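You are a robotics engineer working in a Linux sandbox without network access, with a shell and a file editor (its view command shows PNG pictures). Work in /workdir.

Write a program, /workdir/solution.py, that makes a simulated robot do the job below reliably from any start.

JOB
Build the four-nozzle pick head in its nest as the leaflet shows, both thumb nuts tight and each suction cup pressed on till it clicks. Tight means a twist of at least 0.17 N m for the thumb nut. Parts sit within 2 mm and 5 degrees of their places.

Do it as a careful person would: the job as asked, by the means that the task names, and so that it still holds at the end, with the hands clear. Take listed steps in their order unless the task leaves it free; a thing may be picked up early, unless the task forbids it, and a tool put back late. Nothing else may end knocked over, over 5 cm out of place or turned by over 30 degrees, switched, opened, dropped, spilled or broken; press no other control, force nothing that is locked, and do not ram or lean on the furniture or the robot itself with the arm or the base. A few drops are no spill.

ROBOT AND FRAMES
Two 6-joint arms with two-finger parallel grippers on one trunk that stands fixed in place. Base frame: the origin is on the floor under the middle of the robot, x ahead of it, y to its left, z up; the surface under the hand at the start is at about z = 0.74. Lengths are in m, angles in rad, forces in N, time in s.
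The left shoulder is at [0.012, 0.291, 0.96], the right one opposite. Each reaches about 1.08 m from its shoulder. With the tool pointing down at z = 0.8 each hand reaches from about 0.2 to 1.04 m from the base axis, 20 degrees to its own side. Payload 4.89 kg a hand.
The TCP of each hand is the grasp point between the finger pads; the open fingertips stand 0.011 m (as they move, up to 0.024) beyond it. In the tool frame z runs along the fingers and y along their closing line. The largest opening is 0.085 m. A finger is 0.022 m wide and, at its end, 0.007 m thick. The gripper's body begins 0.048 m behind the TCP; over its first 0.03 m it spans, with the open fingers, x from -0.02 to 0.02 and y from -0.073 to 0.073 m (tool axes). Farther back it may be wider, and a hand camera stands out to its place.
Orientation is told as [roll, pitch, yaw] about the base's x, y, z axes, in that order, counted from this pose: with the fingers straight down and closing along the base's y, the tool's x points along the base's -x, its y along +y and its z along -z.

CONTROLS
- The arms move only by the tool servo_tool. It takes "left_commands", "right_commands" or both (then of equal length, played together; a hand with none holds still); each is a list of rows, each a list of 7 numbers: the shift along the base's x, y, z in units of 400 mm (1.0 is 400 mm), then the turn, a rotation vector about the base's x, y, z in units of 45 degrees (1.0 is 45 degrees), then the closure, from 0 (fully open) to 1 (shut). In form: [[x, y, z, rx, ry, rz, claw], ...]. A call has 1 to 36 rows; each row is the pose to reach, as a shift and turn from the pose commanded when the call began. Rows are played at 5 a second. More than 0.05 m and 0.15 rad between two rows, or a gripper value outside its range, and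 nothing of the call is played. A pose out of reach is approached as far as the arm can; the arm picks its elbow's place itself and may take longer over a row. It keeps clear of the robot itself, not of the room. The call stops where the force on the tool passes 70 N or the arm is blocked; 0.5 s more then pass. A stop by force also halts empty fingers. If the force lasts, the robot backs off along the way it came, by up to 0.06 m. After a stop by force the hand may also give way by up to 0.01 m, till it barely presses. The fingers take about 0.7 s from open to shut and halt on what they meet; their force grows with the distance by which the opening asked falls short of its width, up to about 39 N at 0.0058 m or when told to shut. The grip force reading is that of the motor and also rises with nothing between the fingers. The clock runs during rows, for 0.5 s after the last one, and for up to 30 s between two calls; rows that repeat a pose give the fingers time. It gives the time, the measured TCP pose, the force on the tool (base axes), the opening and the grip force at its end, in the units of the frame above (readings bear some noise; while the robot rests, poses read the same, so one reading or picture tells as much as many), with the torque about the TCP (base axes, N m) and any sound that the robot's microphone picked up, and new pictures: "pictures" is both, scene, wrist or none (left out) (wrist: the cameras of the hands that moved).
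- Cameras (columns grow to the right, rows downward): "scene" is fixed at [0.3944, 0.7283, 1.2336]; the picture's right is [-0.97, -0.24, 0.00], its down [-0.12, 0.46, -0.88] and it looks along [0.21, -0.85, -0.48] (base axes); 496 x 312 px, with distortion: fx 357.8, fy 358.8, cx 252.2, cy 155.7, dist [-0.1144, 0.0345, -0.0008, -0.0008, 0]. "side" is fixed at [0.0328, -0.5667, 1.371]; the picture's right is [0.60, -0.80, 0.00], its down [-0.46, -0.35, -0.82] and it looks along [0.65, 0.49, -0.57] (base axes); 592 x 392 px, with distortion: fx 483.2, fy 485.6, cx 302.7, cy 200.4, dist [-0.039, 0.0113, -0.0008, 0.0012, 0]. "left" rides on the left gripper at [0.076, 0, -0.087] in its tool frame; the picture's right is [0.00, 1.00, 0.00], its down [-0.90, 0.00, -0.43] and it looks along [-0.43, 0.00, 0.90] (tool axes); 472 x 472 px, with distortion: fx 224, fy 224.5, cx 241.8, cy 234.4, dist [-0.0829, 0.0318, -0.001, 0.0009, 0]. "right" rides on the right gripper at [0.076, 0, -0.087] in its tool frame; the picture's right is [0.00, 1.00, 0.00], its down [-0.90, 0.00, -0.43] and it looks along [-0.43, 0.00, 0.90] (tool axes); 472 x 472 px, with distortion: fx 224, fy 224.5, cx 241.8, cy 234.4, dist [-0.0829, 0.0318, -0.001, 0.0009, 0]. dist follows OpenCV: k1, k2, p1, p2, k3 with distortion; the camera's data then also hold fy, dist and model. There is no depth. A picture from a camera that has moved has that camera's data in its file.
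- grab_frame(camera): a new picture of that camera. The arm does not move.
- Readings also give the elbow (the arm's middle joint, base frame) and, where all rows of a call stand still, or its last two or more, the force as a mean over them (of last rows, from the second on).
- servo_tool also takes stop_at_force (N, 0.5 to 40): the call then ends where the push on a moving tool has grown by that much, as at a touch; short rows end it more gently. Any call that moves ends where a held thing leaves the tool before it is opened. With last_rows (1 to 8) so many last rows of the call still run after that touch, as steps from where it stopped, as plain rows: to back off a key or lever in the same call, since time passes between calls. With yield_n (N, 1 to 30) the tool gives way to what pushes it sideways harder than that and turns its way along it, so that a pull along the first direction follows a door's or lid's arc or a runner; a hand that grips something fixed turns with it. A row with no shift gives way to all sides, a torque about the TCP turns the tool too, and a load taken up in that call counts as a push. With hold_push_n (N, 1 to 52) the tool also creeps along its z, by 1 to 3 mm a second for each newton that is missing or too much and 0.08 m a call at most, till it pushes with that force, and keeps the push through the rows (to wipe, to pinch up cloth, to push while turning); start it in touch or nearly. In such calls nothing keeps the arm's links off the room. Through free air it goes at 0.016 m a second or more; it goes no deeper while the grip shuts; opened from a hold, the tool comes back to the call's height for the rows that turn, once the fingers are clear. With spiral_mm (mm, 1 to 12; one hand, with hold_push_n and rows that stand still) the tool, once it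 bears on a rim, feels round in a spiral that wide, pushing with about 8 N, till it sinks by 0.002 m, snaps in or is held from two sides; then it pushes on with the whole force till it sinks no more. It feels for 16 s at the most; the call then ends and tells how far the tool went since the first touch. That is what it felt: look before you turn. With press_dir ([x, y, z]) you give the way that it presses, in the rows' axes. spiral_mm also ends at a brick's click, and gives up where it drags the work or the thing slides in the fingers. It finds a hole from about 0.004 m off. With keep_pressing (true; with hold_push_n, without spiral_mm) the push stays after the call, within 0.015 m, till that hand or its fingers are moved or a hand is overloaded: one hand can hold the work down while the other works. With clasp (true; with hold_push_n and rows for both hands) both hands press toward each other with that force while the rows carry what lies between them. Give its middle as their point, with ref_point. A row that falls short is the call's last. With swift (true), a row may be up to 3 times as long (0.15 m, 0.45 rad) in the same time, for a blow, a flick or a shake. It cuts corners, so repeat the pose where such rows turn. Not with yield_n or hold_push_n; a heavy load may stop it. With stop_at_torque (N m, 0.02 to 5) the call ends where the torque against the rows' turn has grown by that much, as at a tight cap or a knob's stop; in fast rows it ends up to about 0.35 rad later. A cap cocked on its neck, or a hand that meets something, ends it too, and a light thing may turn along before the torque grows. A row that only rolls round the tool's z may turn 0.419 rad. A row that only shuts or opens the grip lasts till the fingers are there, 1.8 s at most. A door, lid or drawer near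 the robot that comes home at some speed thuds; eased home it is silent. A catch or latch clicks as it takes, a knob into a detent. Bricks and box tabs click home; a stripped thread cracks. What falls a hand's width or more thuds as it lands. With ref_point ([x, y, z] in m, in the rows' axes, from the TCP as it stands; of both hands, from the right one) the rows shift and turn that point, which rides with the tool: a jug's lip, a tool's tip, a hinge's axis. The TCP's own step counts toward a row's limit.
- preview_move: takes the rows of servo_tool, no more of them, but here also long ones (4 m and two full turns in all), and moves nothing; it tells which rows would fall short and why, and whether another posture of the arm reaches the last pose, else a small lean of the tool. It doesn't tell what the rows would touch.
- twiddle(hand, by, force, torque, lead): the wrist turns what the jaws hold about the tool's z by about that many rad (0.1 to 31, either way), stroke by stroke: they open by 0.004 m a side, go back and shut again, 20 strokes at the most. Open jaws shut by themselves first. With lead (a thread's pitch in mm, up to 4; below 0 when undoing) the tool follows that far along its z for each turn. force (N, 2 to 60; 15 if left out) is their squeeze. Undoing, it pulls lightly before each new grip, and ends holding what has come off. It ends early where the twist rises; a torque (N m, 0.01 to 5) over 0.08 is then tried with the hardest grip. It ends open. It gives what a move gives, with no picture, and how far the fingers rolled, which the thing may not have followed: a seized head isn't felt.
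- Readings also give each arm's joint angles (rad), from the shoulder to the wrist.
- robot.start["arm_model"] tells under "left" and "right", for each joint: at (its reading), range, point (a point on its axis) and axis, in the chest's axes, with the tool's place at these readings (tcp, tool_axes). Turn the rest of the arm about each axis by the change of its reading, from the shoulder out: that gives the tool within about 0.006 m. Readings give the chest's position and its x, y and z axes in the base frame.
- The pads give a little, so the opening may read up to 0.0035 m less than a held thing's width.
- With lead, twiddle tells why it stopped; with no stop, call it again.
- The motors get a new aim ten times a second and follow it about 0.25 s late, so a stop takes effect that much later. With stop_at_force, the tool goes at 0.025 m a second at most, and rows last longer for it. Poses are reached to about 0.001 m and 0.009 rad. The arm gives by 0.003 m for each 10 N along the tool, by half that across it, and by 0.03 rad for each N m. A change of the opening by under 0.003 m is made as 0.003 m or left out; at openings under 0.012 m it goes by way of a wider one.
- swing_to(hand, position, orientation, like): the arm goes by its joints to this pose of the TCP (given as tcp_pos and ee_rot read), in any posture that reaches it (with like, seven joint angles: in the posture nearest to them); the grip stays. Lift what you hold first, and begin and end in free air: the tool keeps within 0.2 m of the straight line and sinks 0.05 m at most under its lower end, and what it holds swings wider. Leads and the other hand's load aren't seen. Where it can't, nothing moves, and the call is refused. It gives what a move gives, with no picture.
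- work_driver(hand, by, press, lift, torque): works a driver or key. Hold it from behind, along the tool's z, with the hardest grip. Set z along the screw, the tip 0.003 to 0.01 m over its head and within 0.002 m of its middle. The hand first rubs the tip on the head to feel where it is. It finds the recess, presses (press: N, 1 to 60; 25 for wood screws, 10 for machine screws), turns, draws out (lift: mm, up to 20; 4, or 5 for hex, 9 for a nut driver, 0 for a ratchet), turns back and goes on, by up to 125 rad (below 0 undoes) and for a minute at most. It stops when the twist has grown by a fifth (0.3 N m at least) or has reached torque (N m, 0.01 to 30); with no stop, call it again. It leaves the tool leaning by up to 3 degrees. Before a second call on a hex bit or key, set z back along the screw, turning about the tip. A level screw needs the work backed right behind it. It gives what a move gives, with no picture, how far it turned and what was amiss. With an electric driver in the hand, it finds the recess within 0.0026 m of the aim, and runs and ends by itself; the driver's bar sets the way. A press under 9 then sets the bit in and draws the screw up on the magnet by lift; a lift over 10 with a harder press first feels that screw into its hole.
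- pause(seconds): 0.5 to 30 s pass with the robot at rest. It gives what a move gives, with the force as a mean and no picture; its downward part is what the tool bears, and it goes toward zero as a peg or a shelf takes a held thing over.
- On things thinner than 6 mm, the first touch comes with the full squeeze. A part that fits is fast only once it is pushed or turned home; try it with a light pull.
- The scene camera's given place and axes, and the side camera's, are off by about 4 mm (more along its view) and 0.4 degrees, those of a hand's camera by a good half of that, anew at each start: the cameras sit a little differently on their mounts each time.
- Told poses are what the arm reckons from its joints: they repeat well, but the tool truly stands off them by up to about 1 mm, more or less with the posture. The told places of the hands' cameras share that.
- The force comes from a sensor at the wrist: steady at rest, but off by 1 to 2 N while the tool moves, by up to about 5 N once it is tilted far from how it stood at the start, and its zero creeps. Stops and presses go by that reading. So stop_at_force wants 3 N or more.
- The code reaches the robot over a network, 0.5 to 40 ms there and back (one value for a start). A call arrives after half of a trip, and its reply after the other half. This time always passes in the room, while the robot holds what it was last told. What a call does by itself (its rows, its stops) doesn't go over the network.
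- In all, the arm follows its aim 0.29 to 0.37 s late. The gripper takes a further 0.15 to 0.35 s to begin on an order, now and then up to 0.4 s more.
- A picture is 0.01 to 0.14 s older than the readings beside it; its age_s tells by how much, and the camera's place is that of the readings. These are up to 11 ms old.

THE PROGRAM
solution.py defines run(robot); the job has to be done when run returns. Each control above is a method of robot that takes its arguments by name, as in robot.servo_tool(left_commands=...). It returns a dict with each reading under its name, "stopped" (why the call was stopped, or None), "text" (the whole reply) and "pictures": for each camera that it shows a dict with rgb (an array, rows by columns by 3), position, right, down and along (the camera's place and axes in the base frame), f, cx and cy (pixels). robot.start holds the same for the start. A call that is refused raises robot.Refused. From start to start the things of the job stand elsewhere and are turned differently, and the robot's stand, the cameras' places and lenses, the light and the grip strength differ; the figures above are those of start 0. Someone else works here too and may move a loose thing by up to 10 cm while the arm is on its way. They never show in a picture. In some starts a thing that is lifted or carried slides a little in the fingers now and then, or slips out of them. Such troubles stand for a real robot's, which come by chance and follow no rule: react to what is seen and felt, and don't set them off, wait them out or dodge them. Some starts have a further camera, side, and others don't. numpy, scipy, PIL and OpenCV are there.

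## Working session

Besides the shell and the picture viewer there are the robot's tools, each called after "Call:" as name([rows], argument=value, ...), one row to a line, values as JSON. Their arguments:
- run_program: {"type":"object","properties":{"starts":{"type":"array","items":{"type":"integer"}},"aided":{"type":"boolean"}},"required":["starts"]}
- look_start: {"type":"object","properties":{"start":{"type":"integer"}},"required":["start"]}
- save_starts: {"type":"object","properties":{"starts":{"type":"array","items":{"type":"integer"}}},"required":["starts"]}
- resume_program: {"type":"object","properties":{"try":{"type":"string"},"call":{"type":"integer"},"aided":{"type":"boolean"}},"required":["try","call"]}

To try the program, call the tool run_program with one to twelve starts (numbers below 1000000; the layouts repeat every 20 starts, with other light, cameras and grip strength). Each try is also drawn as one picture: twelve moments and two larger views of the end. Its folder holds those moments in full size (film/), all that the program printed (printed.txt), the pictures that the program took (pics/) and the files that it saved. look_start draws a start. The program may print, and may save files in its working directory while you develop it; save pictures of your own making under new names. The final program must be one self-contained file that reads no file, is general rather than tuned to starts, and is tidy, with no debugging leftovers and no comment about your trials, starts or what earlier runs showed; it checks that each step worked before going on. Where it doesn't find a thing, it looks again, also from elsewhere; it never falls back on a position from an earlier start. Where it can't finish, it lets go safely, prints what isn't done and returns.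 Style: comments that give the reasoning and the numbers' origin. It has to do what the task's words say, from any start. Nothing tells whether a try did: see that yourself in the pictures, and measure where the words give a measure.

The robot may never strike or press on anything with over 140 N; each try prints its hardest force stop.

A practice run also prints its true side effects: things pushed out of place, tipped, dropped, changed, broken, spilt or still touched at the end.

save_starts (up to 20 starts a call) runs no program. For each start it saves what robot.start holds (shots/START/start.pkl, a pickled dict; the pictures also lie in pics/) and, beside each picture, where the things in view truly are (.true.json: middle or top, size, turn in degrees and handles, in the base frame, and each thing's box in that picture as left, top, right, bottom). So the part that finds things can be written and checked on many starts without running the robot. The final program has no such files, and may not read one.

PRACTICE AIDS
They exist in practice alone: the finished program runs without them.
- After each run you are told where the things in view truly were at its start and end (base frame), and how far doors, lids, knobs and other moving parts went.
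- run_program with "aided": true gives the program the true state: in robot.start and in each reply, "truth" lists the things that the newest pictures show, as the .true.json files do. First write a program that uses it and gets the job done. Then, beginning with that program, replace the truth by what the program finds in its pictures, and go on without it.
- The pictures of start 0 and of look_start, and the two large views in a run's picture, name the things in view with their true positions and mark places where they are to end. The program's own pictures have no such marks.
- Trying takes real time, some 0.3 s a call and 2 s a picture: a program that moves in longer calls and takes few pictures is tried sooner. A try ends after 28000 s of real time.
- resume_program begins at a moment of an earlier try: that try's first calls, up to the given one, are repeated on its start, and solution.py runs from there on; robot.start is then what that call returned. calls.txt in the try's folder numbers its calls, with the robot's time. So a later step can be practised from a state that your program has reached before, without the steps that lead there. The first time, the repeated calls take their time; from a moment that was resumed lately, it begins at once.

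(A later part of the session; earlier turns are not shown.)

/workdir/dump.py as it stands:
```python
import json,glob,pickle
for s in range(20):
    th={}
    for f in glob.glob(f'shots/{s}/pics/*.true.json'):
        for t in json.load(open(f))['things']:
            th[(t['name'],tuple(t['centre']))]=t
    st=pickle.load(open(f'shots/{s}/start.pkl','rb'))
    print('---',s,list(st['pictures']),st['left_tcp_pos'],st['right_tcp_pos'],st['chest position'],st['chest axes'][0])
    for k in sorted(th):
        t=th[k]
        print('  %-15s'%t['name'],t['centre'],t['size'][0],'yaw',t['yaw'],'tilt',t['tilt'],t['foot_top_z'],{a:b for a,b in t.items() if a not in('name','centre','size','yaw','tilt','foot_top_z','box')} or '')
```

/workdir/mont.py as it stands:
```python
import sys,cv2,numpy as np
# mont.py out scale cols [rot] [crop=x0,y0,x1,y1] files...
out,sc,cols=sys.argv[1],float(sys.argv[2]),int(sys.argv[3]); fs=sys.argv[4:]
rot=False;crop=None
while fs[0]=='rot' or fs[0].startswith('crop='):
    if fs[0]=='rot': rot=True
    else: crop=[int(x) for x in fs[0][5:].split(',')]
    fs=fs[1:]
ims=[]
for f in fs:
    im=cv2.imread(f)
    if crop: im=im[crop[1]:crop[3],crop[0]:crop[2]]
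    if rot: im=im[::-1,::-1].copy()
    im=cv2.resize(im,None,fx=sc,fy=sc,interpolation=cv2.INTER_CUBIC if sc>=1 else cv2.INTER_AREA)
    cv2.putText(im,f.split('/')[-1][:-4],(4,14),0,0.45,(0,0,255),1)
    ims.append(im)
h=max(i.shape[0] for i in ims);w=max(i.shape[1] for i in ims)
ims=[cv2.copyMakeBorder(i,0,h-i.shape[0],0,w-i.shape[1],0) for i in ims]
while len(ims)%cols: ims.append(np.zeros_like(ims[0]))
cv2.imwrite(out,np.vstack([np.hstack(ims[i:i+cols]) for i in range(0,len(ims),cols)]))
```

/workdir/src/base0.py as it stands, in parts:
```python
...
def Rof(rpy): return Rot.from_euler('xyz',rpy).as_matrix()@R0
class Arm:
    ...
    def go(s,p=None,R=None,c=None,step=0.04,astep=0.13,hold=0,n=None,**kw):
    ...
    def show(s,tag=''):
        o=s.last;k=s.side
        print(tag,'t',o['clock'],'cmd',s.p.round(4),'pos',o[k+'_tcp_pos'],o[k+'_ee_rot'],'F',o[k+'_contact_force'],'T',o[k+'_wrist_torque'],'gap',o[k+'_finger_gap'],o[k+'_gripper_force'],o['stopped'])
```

View /workdir/v/a.png

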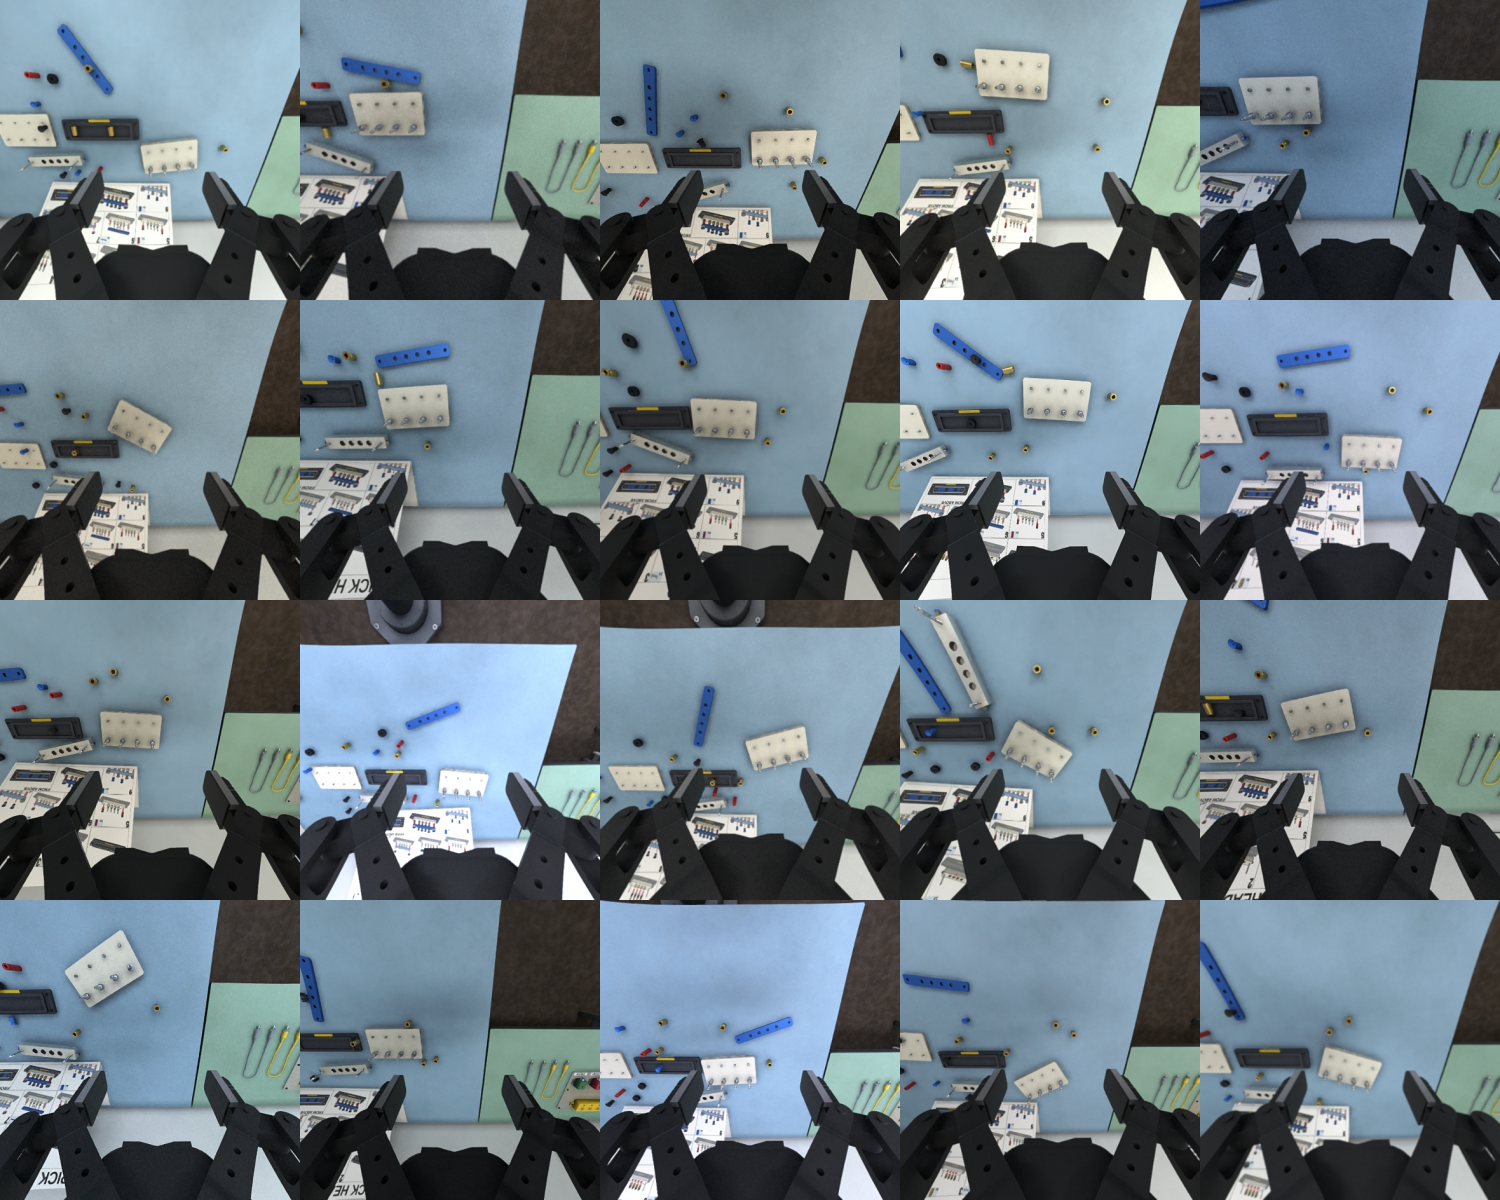

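```bash
cd /workdir; cat >> src/base0.py <<'E'
SHOTS=[]
def shot(arm,tag=''):
    o=arm.r.grab_frame(camera=arm.side); k=arm.side; l=arm.last
    SHOTS.append(dict(tag=tag,side=k,pic=o['pictures'][k],p=l[k+'_tcp_pos'],rpy=l[k+'_ee_rot'],q=l[k+'_joint angles'],gap=l[k+'_finger_gap'],truth=o.get('truth')))
    pickle.dump(SHOTS,open('shots.pkl','wb'))
CAMP=np.array([0.076,0,-0.087]);CAMA=np.array([-0.43,0,0.903])
def aim(target,rpy,dist,up=0.0):
    R=Rof(rpy); a=Rot.from_rotvec([0,up,0]).as_matrix()@CAMA
    return np.array(target)-R@(CAMP+a*dist),R
E
cat src/base0.py > solution.py; cat >> solution.py <<'E'
def run(robot):
    t0=time.time()
    L=Arm(robot,'left'); Rr=Arm(robot,'right')
    Rr.go([0.5,-0.5,1.05]); Rr.show()
    # hand-eye data: the same things from many yaws, heights and tilts
    for yaw,h,pit in ((0,0.22,0),(0.8,0.2,0),(1.6,0.22,0),(2.3,0.2,0),(0,0.3,0.3),(-0.8,0.2,0),(-1.6,0.22,0),(-2.3,0.25,0.0),(0,0.2,-0.3)):
        p,R=aim([0.62,-0.08,0.75],[0,pit,yaw],h+0.04,0.2)
        L.go(p,R); L.show(); shot(L,'cal')
    print('real',time.time()-t0)
    def close(tg,yaw,tag,pit=-0.5,dist=0.10):
        p,R=aim(tg,[0,pit,yaw],dist,0.45)
        L.go([*L.p[:2],0.93]);L.go([*p[:2],0.93],R); L.go(p,stop_at_force=8) if p[2]<0.8 else L.go(p); L.show(tag); shot(L,tag)
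    close([0.659,0.308,0.753],0,'bush',-0.8,0.085)
    close([0.706,0.21,0.777],-1.3,'shaft',-0.8,0.085)
    close([0.457,-0.209,0.757],0,'sleeve',-0.8,0.085)
    close([0.527,-0.23,0.751],-1.3,'bluecup',-0.7,0.085)
    close([0.592,-0.223,0.76],0,'blackcup',-0.7,0.085)
    close([0.701,-0.146,0.79],0,'stud',-0.7,0.1)
    close([0.61,-0.03,0.755],0,'nest',-0.7,0.1)
    L.go([*L.p[:2],0.95])
    for y,z,x in ((0.02,0.95,0.86),(-0.04,0.95,0.86),(-0.09,0.95,0.86),(-0.04,0.88,0.83)):
        L.go([x,y,z],Rof([0,-0.9,0])); L.show(); shot(L,'leaf')
    print('real',time.time()-t0)
E
python3 - <<'E'
import pickle,numpy as np,cv2,json
# leaflet plane from two pictures: bottom edge on the table
p=json.load(open('/workdir/runs/002_start0/pics/005_left.json'));p2=json.load(open('/workdir/runs/002_start0/pics/003_left.json'))
def ray(p,u,v):
    K=np.array([[p['f'],0,p['cx']],[0,p['fy'],p['cy']],[0,0,1]])
    x,y=cv2.undistortPoints(np.array([[[u,v]]],float),K,np.array(p['dist']))[0,0]
    d=x*np.array(p['right'])+y*np.array(p['down'])+np.array(p['along']);return np.array(p['position']),d/np.linalg.norm(d)
def tri(rs):
    A=sum(np.eye(3)-np.outer(d,d) for o,d in rs);b=sum((np.eye(3)-np.outer(d,d))@o for o,d in rs);return np.linalg.solve(A,b)
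f=lambda x,y:(471.5-x/1.8,471.5-y/1.8)
print(tri([ray(p2,*f(410,700)),ray(p,*f(1012-850,700))]))
print(tri([ray(p2,*f(582,392)),ray(p,*f(1197-850,390))]))
print(tri([ray(p2,*f(476,238)),ray(p,*f(1112-850,238))]))
for pp,uv in ((p2,f(216,712)),(p,f(1566-850,712))):
    o,d=ray(pp,*uv);print(o+d*(0.742-o[2])/d[2])
E
```

```text
[0.80183064 0.04109617 0.74953344]
[ 0.88411641 -0.06086992  0.90489886]
[ 9.40151613e-01 -4.81022763e-04  9.92039309e-01]
[0.79914532 0.15114621 0.742     ]
[ 0.79937146 -0.27299433  0.742     ]
```

Call:
run_program(starts=[0])

```text
start 0: the program ran to its end; ended at 73 s after 56 calls; force stops 0; side effects: none; picture: runs/003_start0/film.png
truly, at the start (base frame, m): manifold block middle [0.701, -0.218, 0.777], turned 92.0 degrees; guide bush middle [0.446, -0.06, 0.761], turned -105.0 degrees; nozzle shaft middle [0.706, 0.21, 0.777], turned -83.0 degrees; guide bush middle [0.601, -0.132, 0.758], turned -90.0 degrees; nozzle shaft middle [0.711, 0.168, 0.777], turned -83.0 degrees; guide bush middle [0.659, 0.308, 0.753], turned -163.0 degrees; nozzle shaft middle [0.716, 0.127, 0.777], turned -83.0 degrees; guide bush middle [0.602, -0.026, 0.758], turned -88.0 degrees; nozzle shaft middle [0.721, 0.085, 0.777], turned -83.0 degrees; spacer sleeve middle [0.457, -0.209, 0.757], turned -48.0 degrees; spacer sleeve middle [0.737, -0.082, 0.757], turned -39.0 degrees; keeper bar middle [0.43, -0.07, 0.744], turned -145.0 degrees; suction cup middle [0.592, -0.223, 0.76], turned -5.0 degrees; suction cup middle [0.527, -0.23, 0.751], turned 167.0 degrees; suction cup middle [0.76, -0.214, 0.751], turned 105.0 degrees; suction cup middle [0.751, -0.16, 0.751], turned 62.0 degrees
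truly, at the end (base frame, m): manifold block middle [0.701, -0.218, 0.777], turned 92.0 degrees; guide bush middle [0.446, -0.06, 0.761], turned -105.0 degrees; nozzle shaft middle [0.706, 0.21, 0.777], turned -83.0 degrees; guide bush middle [0.601, -0.132, 0.758], turned -90.0 degrees; nozzle shaft middle [0.711, 0.168, 0.777], turned -83.0 degrees; guide bush middle [0.659, 0.308, 0.753], turned -163.0 degrees; nozzle shaft middle [0.716, 0.127, 0.777], turned -83.0 degrees; guide bush middle [0.602, -0.026, 0.758], turned -88.0 degrees; nozzle shaft middle [0.721, 0.085, 0.777], turned -83.0 degrees; spacer sleeve middle [0.457, -0.209, 0.757], turned -48.0 degrees; spacer sleeve middle [0.737, -0.082, 0.757], turned -39.0 degrees; keeper bar middle [0.43, -0.07, 0.744], turned -145.0 degrees; suction cup middle [0.592, -0.223, 0.76], turned -5.0 degrees; suction cup middle [0.527, -0.23, 0.751], turned 167.0 degrees; suction cup middle [0.76, -0.214, 0.751], turned 105.0 degrees; suction cup middle [0.751, -0.16, 0.751], turned 62.0 degrees
0.1 None
 t 14.0 cmd [ 0.6858 -0.08    0.984 ] pos [0.6853, -0.0805, 0.9838] [-0.004, 0.298, -0.002] F [0.2, 0.0, -0.3] T [0.02, 0.04, -0.02] gap 0.0853 0.0 None
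 t 16.9 cmd [ 0.6325 -0.0928  0.8959] pos [0.633, -0.0929, 0.8947] [0.0, 0.004, -0.799] F [-0.3, -0.5, 0.1] T [0.08, -0.04, 0.0] gap 0.0853 0.1 None
 t 19.0 cmd [ 0.6196 -0.0931  0.9153] pos [0.6201, -0.0934, 0.9147] [0.002, 0.002, -1.601] F [0.0, 0.0, -0.4] T [0.0, -0.01, -0.02] gap 0.0853 0.1 None
 t 20.9 cmd [ 0.6161 -0.0843  0.9444] pos [0.6159, -0.0846, 0.9441] [0.003, 0.0, -2.3] F [-0.3, -0.2, 0.2] T [0.03, -0.04, -0.02] gap 0.0853 0.1 None
 t 26.0 cmd [ 0.594  -0.08    0.8947] pos [0.5935, -0.0806, 0.8947] [0.001, -0.297, -0.002] F [-0.3, 0.2, 0.3] T [-0.05, -0.01, 0.0] gap 0.0853 0.1 None
real 31.462711572647095
bush t 31.3 cmd [0.7137 0.308  0.8065] pos [0.7136, 0.3077, 0.8065] [0.005, -0.799, -0.003] F [-1.6, 0.4, 1.0] T [-0.09, -0.03, -0.03] gap 0.0853 0.2 None
shaft t 36.8 cmd [0.7206 0.1573 0.8305] pos [0.7207, 0.1569, 0.8307] [-0.003, -0.801, -1.302] F [-1.5, -0.1, 0.4] T [0.04, -0.19, 0.09] gap 0.0853 0.1 None
sleeve t 42.3 cmd [ 0.5117 -0.209   0.8105] pos [0.511, -0.2086, 0.8107] [0.0, -0.803, -0.002] F [-2.1, -0.1, 0.6] T [-0.05, -0.1, 0.0] gap 0.0853 0.1 None
bluecup t 52.3 cmd [ 0.543  -0.2876  0.7987] pos [0.5426, -0.2877, 0.7987] [0.0, -0.703, -1.302] F [-1.8, 0.2, 0.4] T [0.0, -0.22, 0.12] gap 0.0853 0.0 None
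blackcup t 58.4 cmd [ 0.6518 -0.223   0.8077] pos [0.6513, -0.2233, 0.808] [0.002, -0.7, -0.003] F [-2.1, -0.1, 0.4] T [-0.03, -0.13, 0.0] gap 0.0853 0.1 None
stud t 62.5 cmd [ 0.7512 -0.146   0.8493] pos [0.7511, -0.1461, 0.85] [0.002, -0.698, -0.002] F [-2.0, 0.2, 0.4] T [-0.07, -0.14, -0.03] gap 0.0853 0.1 None
nest t 66.5 cmd [ 0.6602 -0.03    0.8143] pos [0.6598, -0.0305, 0.8149] [0.002, -0.698, -0.002] F [-2.0, 0.2, 0.7] T [-0.06, -0.11, -0.04] gap 0.0853 0.1 None
 t 69.8 cmd [0.86 0.02 0.95] pos [0.8594, 0.0203, 0.9504] [0.0, -0.899, -0.002] F [-2.4, -0.1, 1.0] T [-0.03, -0.07, -0.02] gap 0.0853 0.1 None
 t 70.9 cmd [ 0.86 -0.04  0.95] pos [0.86, -0.0404, 0.9501] [0.002, -0.901, -0.002] F [-2.5, 0.2, 0.7] T [-0.07, -0.08, -0.05] gap 0.0853 0.0 None
 t 72.0 cmd [ 0.86 -0.09  0.95] pos [0.8592, -0.0901, 0.95] [0.002, -0.899, -0.002] F [-2.2, 0.1, 0.9] T [-0.06, -0.04, -0.04] gap 0.0853 0.0 None
 t 73.3 cmd [ 0.83 -0.04  0.88] pos [0.8292, -0.0401, 0.8802] [-0.002, -0.902, -0.002] F [-2.2, 0.2, 1.1] T [-0.06, -0.02, -0.05] gap 0.0853 0.1 None
real 90.81411123275757
```

```bash
cd /workdir; cat > t2.py <<'E'
import pickle,numpy as np,cv2
from scipy.spatial.transform import Rotation as Rot
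np.set_printoptions(precision=4,suppress=True,linewidth=160)
R0=np.diag([-1.,1.,-1.])
S=pickle.load(open('runs/003_start0/shots.pkl','rb'))
for s in S[:10]:
    p=s['pic'];R=Rot.from_euler('xyz',s['rpy']).as_matrix()@R0
    print(s['tag'],R.T@(p['position']-s['p']),R.T@p['along'],R.T@p['right'],p['age_s'])
ims=[]
for s in S[9:15]:
    im=s['pic']['rgb'][...,::-1][20:240,162:322][::-1,::-1]
    ims.append(cv2.resize(im,None,fx=3.5,fy=3.5,interpolation=cv2.INTER_CUBIC))
cv2.imwrite('v/a.png',np.vstack([np.hstack(ims[i:i+3]) for i in range(0,6,3)]))
ims=[]
for s in S[16:20]:
    im=s['pic']['rgb'][...,::-1][40:340,60:420][::-1,::-1]
    ims.append(cv2.resize(im,None,fx=2.2,fy=2.2,interpolation=cv2.INTER_CUBIC))
cv2.imwrite('v/b.png',np.vstack([np.hstack(ims[i:i+2]) for i in range(0,4,2)]))
E
python3 t2.py
```

```text
cal [ 0.0743 -0.0002 -0.0868] [-0.4301  0.0003  0.9027] [0.0014 1.     0.0004] 0.033
cal [ 0.0749 -0.001  -0.0868] [-0.4303  0.0002  0.9026] [0.0006 1.     0.0001] 0.041
cal [ 0.0758 -0.0012 -0.087 ] [-0.4293  0.0006  0.9032] [ 0.0011  1.     -0.0001] 0.049
cal [ 0.0771 -0.0007 -0.0867] [-0.431   0.0004  0.9023] [-0.0005  1.     -0.0005] 0.034
cal [ 0.0743 -0.0002 -0.0872] [-0.4302  0.0005  0.9028] [ 0.0003  1.     -0.0005] 0.047
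cal [ 0.0749  0.0008 -0.087 ] [-0.4307  0.0005  0.9025] [ 0.0004  1.     -0.0004] 0.018
cal [ 0.0756  0.001  -0.0867] [-0.4313  0.0002  0.9022] [0.0009 1.     0.0003] 0.046
cal [ 0.0764  0.0012 -0.0868] [-0.4304  0.0004  0.9026] [-0.0004  0.9999 -0.0007] 0.021
cal [ 0.0745 -0.0002 -0.0865] [-0.4293  0.0007  0.9032] [ 0.0002  1.     -0.0007] 0.05
bush [ 0.0751 -0.0001 -0.0859] [-0.4306  0.0005  0.9025] [ 0.0006  1.     -0.0004] 0.036
```

View /workdir/v/a.png

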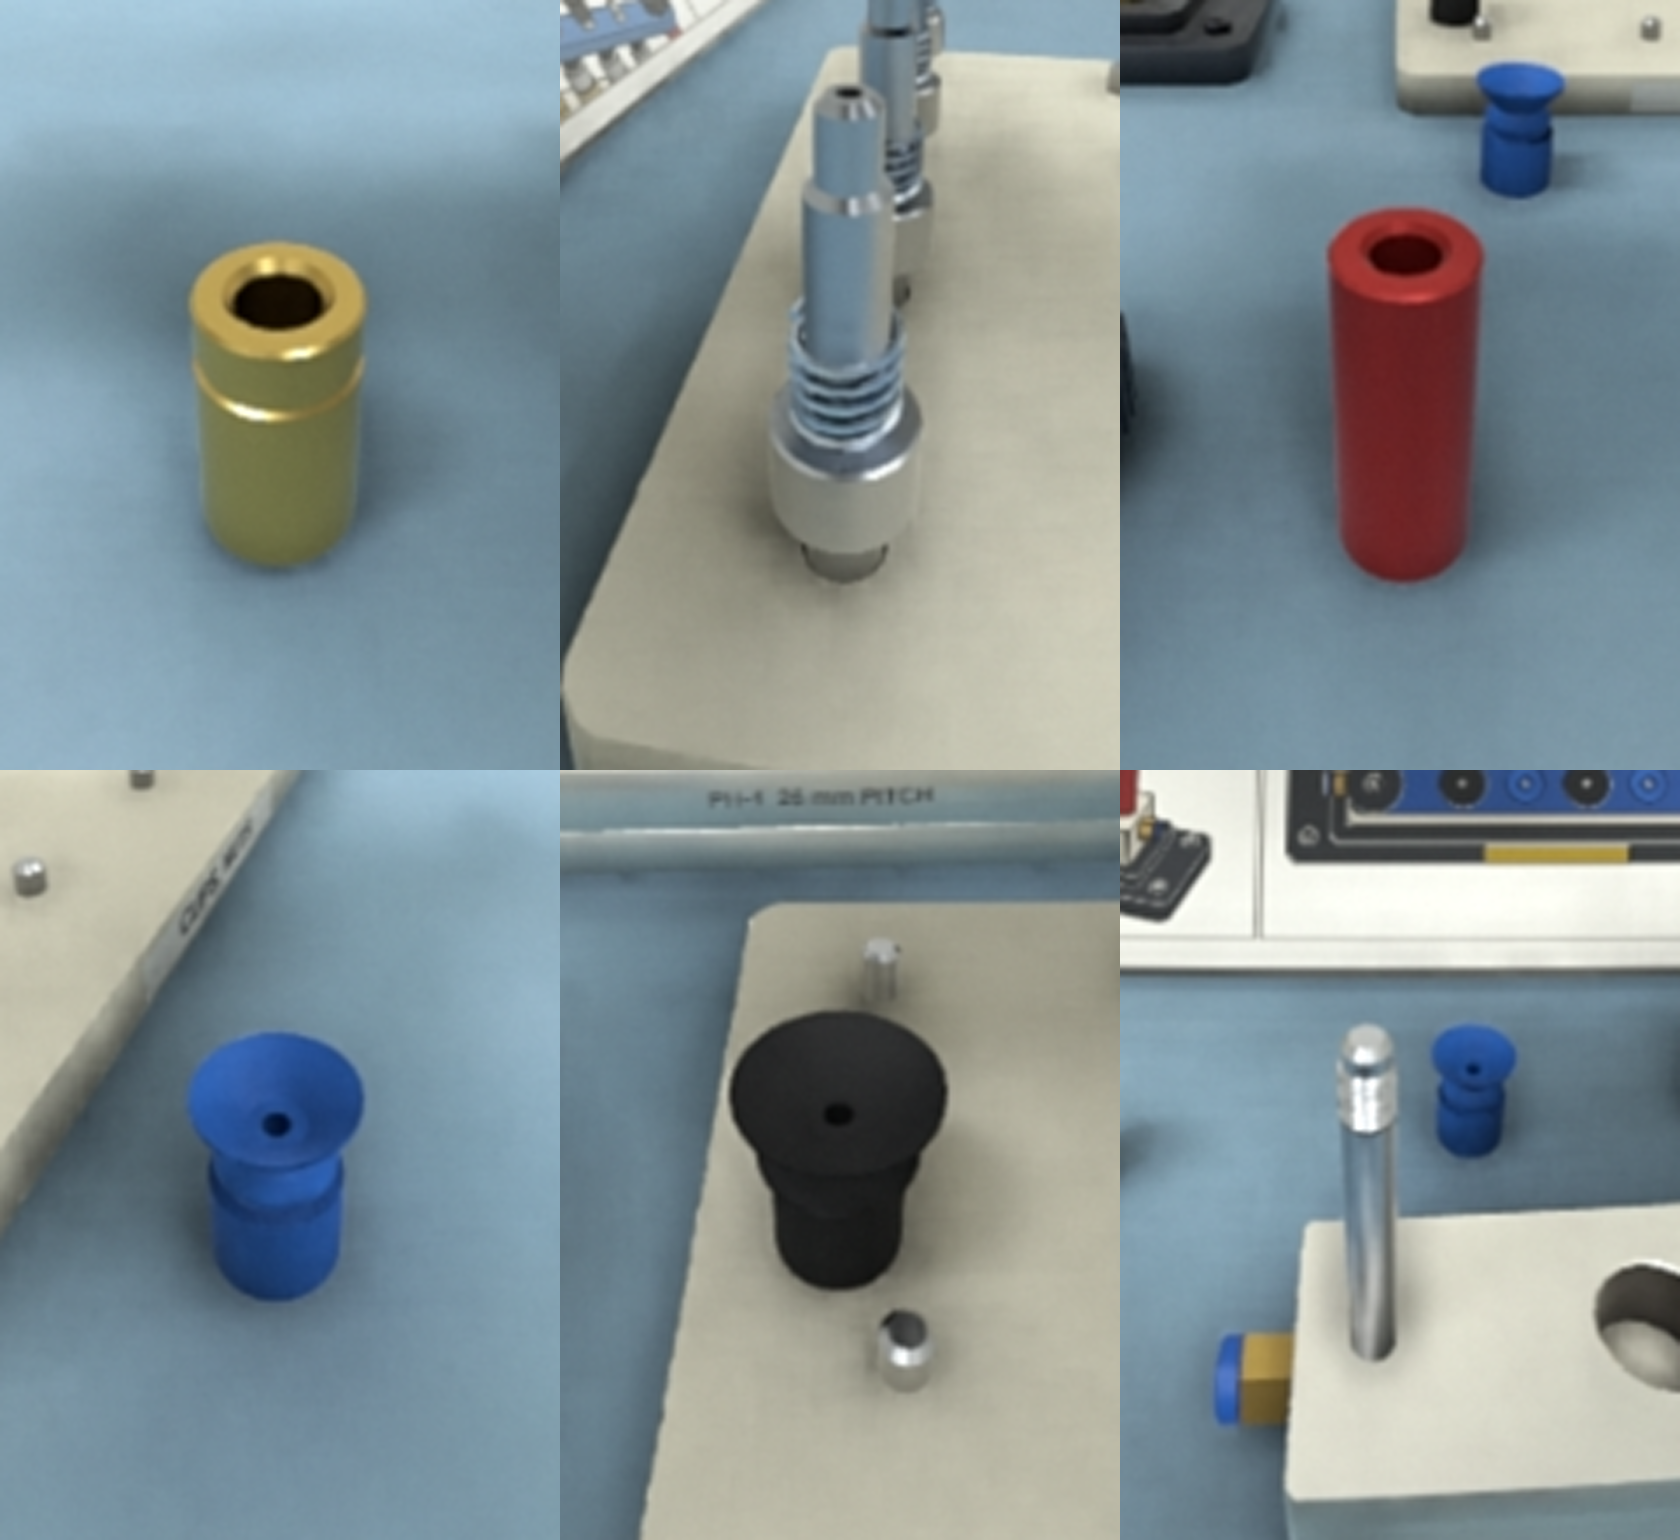

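View /workdir/v/b.png

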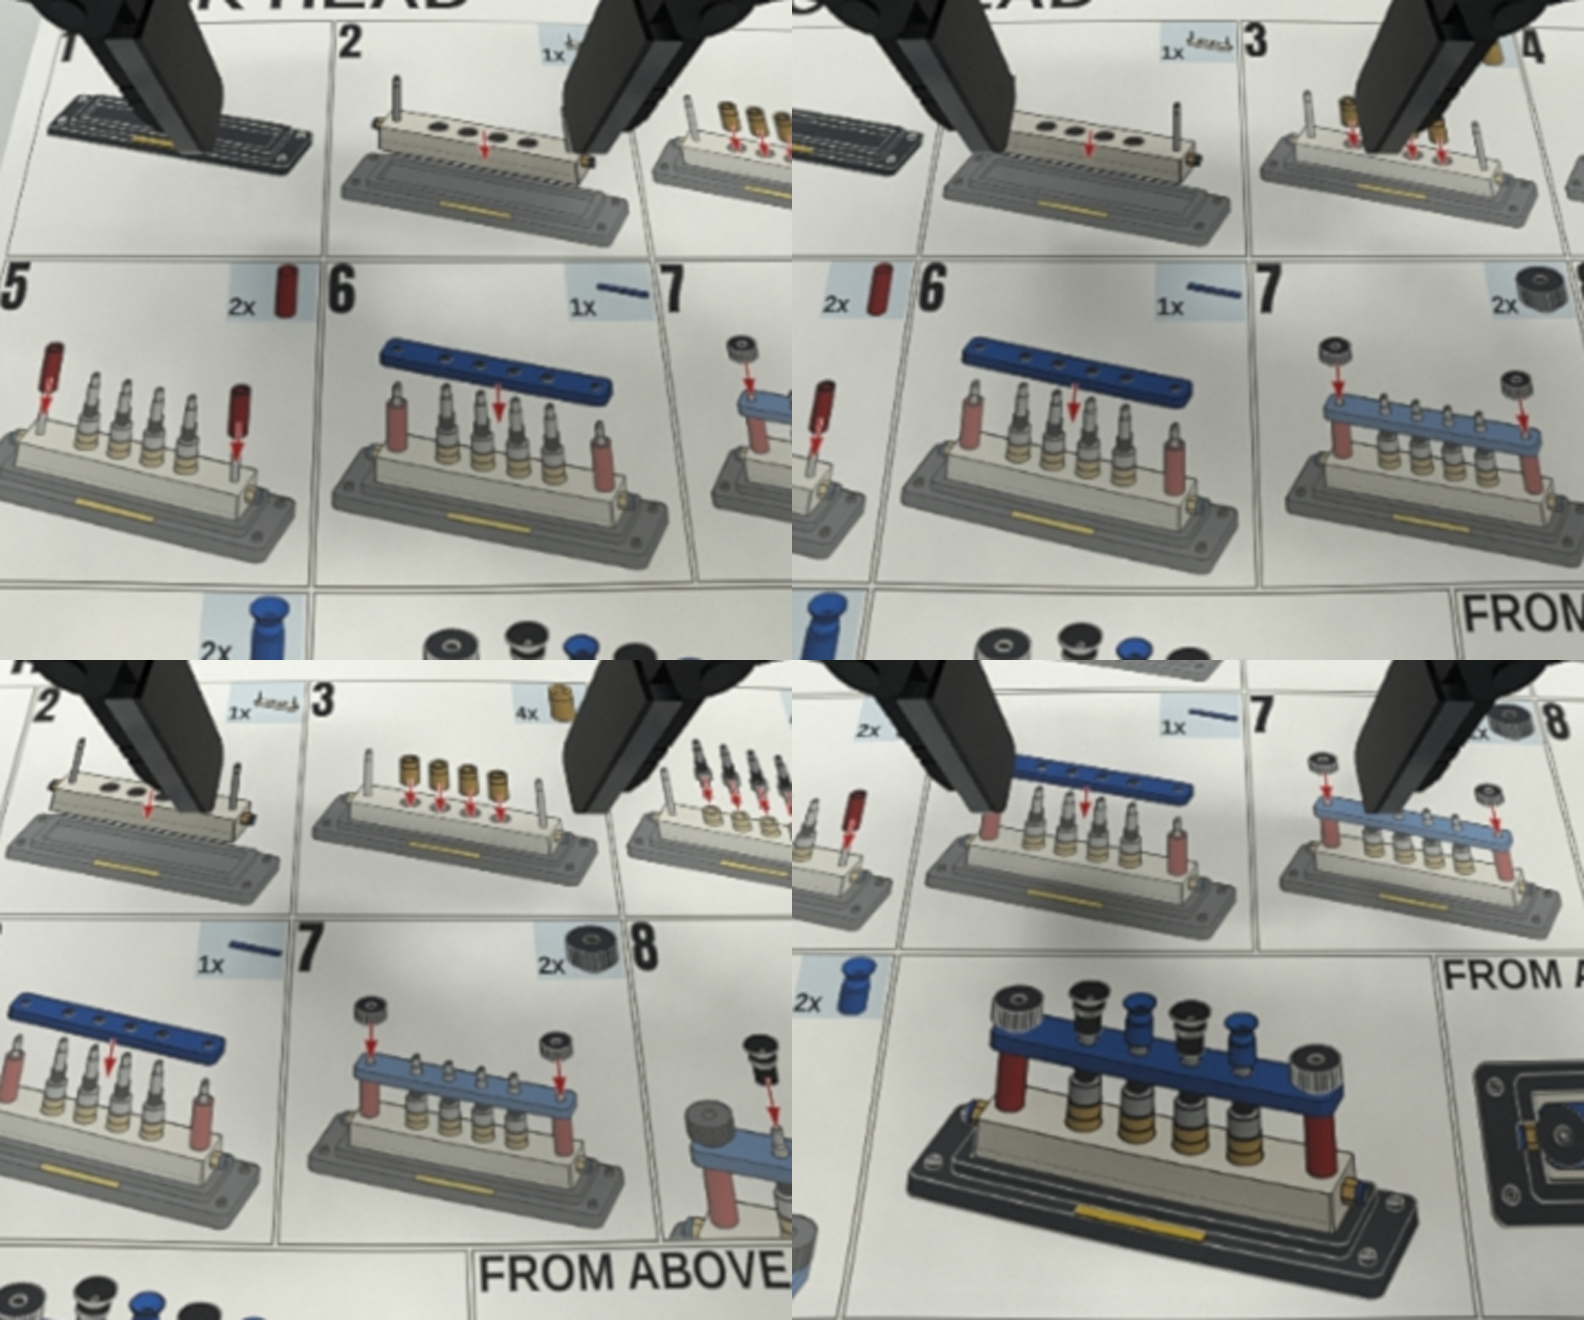

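```bash
cd /workdir
cat > t3.py <<'E'
import pickle,numpy as np,cv2,sys
from scipy.spatial.transform import Rotation as Rot
from scipy.optimize import least_squares
np.set_printoptions(precision=4,suppress=True,linewidth=160)
R0=np.diag([-1.,1.,-1.])
S=pickle.load(open('runs/003_start0/shots.pkl','rb'))
a=np.array([-0.43,0,0.903]);a/=np.linalg.norm(a);r=np.array([0,1.,0]);M=np.array([r,np.cross(a,r),a]).T
for s in S:
    p=s['pic'];Rc=np.array([p['right'],p['down'],p['along']]).T;Rt=Rc@M.T
    s['Rc']=Rot.from_matrix(Rc).as_matrix()
    R=Rot.from_euler('xyz',s['rpy']).as_matrix()@R0
    print(s['tag'],(p['position']-s['p']-Rt@[0.0756,0,-0.0868])*1000,Rot.from_matrix(Rt@R.T).as_rotvec()*1000)
S=S[:9]+S[15:16]
K=np.array([[224,0,241.8],[0,224.5,234.4],[0,0,1]]);D=S[0]['pic']['dist']
# top views at z=.75, track corners between them
def top(s,z=0.75):
    X,Y=np.meshgrid(np.arange(0.4,0.8,0.0005),np.arange(-0.35,0.25,0.0005),indexing='ij')
    P=(np.stack([X,Y,X*0+z],-1)-s['pic']['position'])@s['Rc']
    x=P[...,0]/P[...,2];y=P[...,1]/P[...,2];r2=x*x+y*y;k=1+D[0]*r2+D[1]*r2*r2
    u=224*(x*k+2*D[2]*x*y+D[3]*(r2+2*x*x))+241.8;v=224.5*(y*k+D[2]*(r2+2*y*y)+2*D[3]*x*y)+234.4
    ok=(u>3)&(u<468)&(v>3)&((v<262)|((v<330)&(u>175)&(u<305)))&(P[...,2]>0)
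    im=cv2.remap(s['pic']['rgb'],u.astype('f'),v.astype('f'),cv2.INTER_CUBIC);im[~ok]=0
    return im,ok
T=[top(s) for s in S]
pickle.dump(T,open('v/T.pkl','wb'))
cv2.imwrite('v/a.png',np.vstack([np.hstack([cv2.resize(t[0][...,::-1],None,fx=.4,fy=.4,interpolation=cv2.INTER_AREA) for t in T[i:i+3]]) for i in (0,3,6)]))
E
python3 t3.py
```

```text
cal [ 1.3418 -0.1486 -0.0325] [-0.3795 -0.2085  1.4245]
cal [ 1.202  -0.1925 -0.0153] [ 0.2175 -0.3392  0.6061]
cal [ 1.1334 -0.2691  0.1842] [-0.7921  0.1037  1.0466]
cal [ 1.4205 -0.6424  0.0397] [ 0.5327  1.2032 -0.4418]
cal [ 1.4164 -0.1801  0.0382] [ 0.4991 -0.3039  0.1787]
cal [1.1744 0.0619 0.2669] [-0.3612 -0.909   0.3586]
cal [ 1.042  -0.1359  0.06  ] [-1.5118  0.3417  0.9531]
cal [ 1.4188 -0.2987  0.0433] [-0.808  -0.1606 -0.3441]
cal [ 1.0482 -0.1286 -0.046 ] [0.6304 0.7253 0.4215]
bush [ 1.0311 -0.0396 -0.1661] [-0.2048 -0.7841  0.6728]
shaft [ 0.9498  0.4041 -0.0591] [-0.7152  0.4409 -0.2112]
sleeve [ 1.1486 -0.3583 -0.1864] [-0.3742  0.7772  0.6204]
bluecup [1.2462 0.0793 0.0119] [-1.2084 -0.6362  0.0983]
blackcup [ 1.0265 -0.0987 -0.152 ] [-0.4452  0.5918  0.6949]
stud [ 0.9953  0.0896 -0.04  ] [-1.2299  0.2472 -0.3445]
nest [ 1.1064  0.334  -0.0369] [-1.0969  0.2053  0.0375]
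leaf [ 1.0953 -0.0431 -0.1475] [-0.5012 -0.0306  1.5515]
leaf [ 0.4865 -0.0139  0.0696] [-0.2898  0.95    1.2306]
leaf [ 0.8896 -0.3489 -0.0415] [-0.6838 -0.9522  0.9199]
leaf [ 1.0646  0.3185 -0.1378] [-0.5173 -0.5982  1.8892]
```

View /workdir/v/a.png

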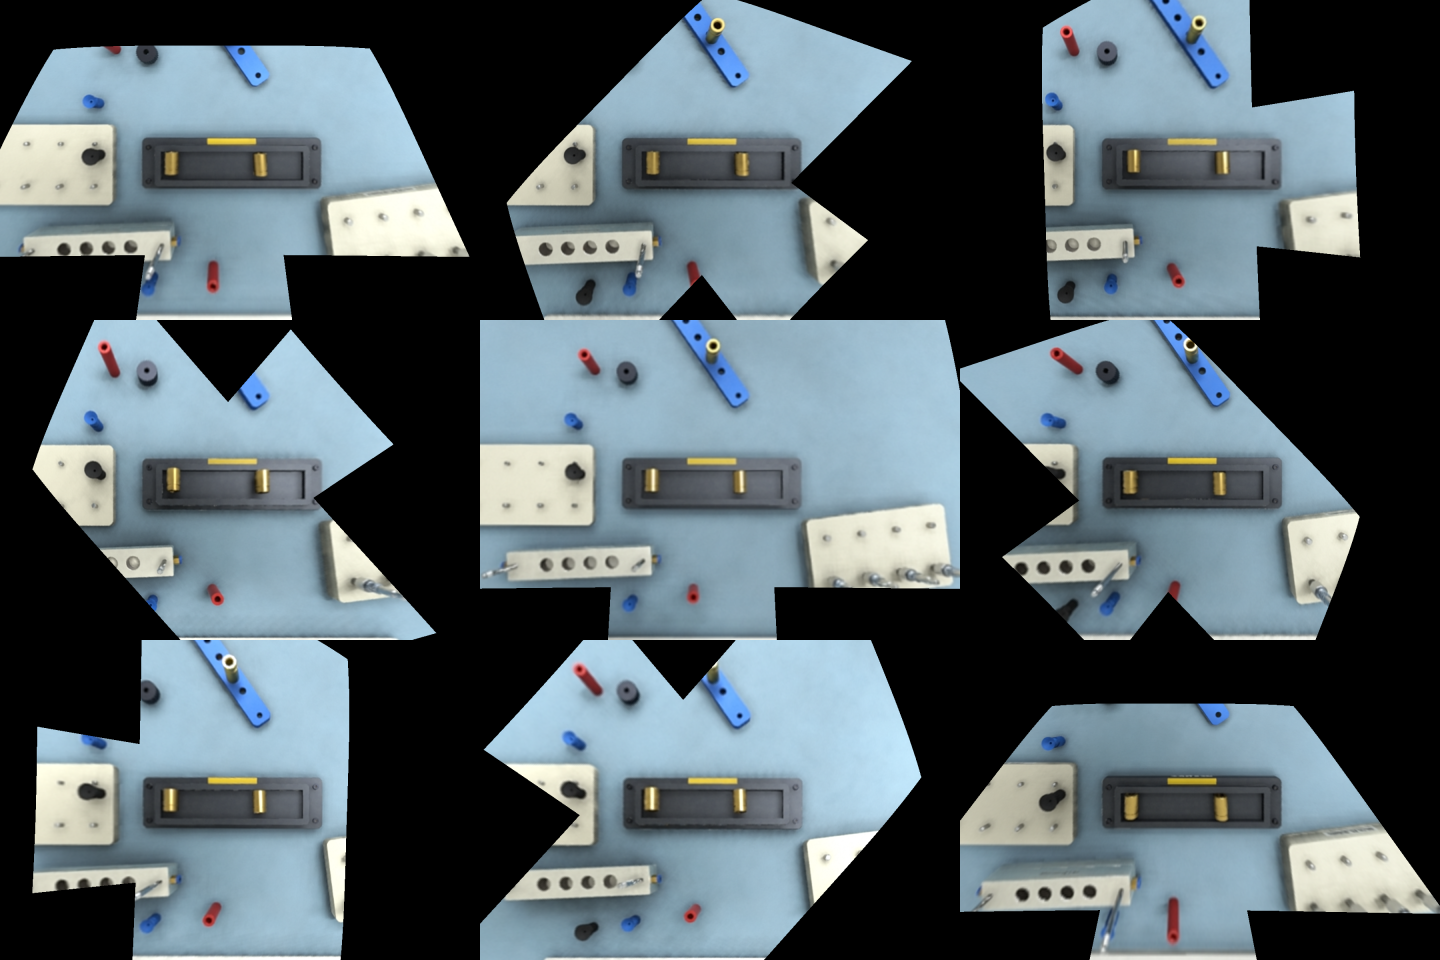

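```bash
cd /workdir; cat > t4.py <<'E'
import pickle,numpy as np,cv2
T=pickle.load(open('v/T.pkl','rb'))
im=T[5][0][...,::-1]
x0,x1,y0,y1=0.555,0.645,-0.19,0.065
c=im[int((x0-.4)/.0005):int((x1-.4)/.0005),int((y0+.35)/.0005):int((y1+.35)/.0005)]
c=(255*(c/255.)**0.6).astype('u1')
c=cv2.resize(c,None,fx=3,fy=3,interpolation=cv2.INTER_CUBIC)
for y in np.arange(y0,y1,0.01): cv2.line(c,(int((y-y0)*6000),0),(int((y-y0)*6000),12),(0,0,255)); cv2.putText(c,'%d'%round(y*1000),(int((y-y0)*6000)-10,26),0,0.4,(0,0,255))
for x in np.arange(x0+.005,x1,0.01): cv2.line(c,(0,int((x-x0)*6000)),(12,int((x-x0)*6000)),(0,0,255)); cv2.putText(c,'%d'%round(x*1000),(14,int((x-x0)*6000)+4),0,0.4,(0,0,255))
S=pickle.load(open('runs/003_start0/shots.pkl','rb'))
d=S[15]['pic']['rgb'][::-1,::-1,::-1][240:420,:]
d=cv2.resize((255*(d/255.)**0.6).astype('u1'),(c.shape[1],int(d.shape[0]*c.shape[1]/d.shape[1])),interpolation=cv2.INTER_CUBIC)
cv2.imwrite('v/a.png',np.vstack([c,d]))
E
python3 t4.py
```

```text
(no output)
```

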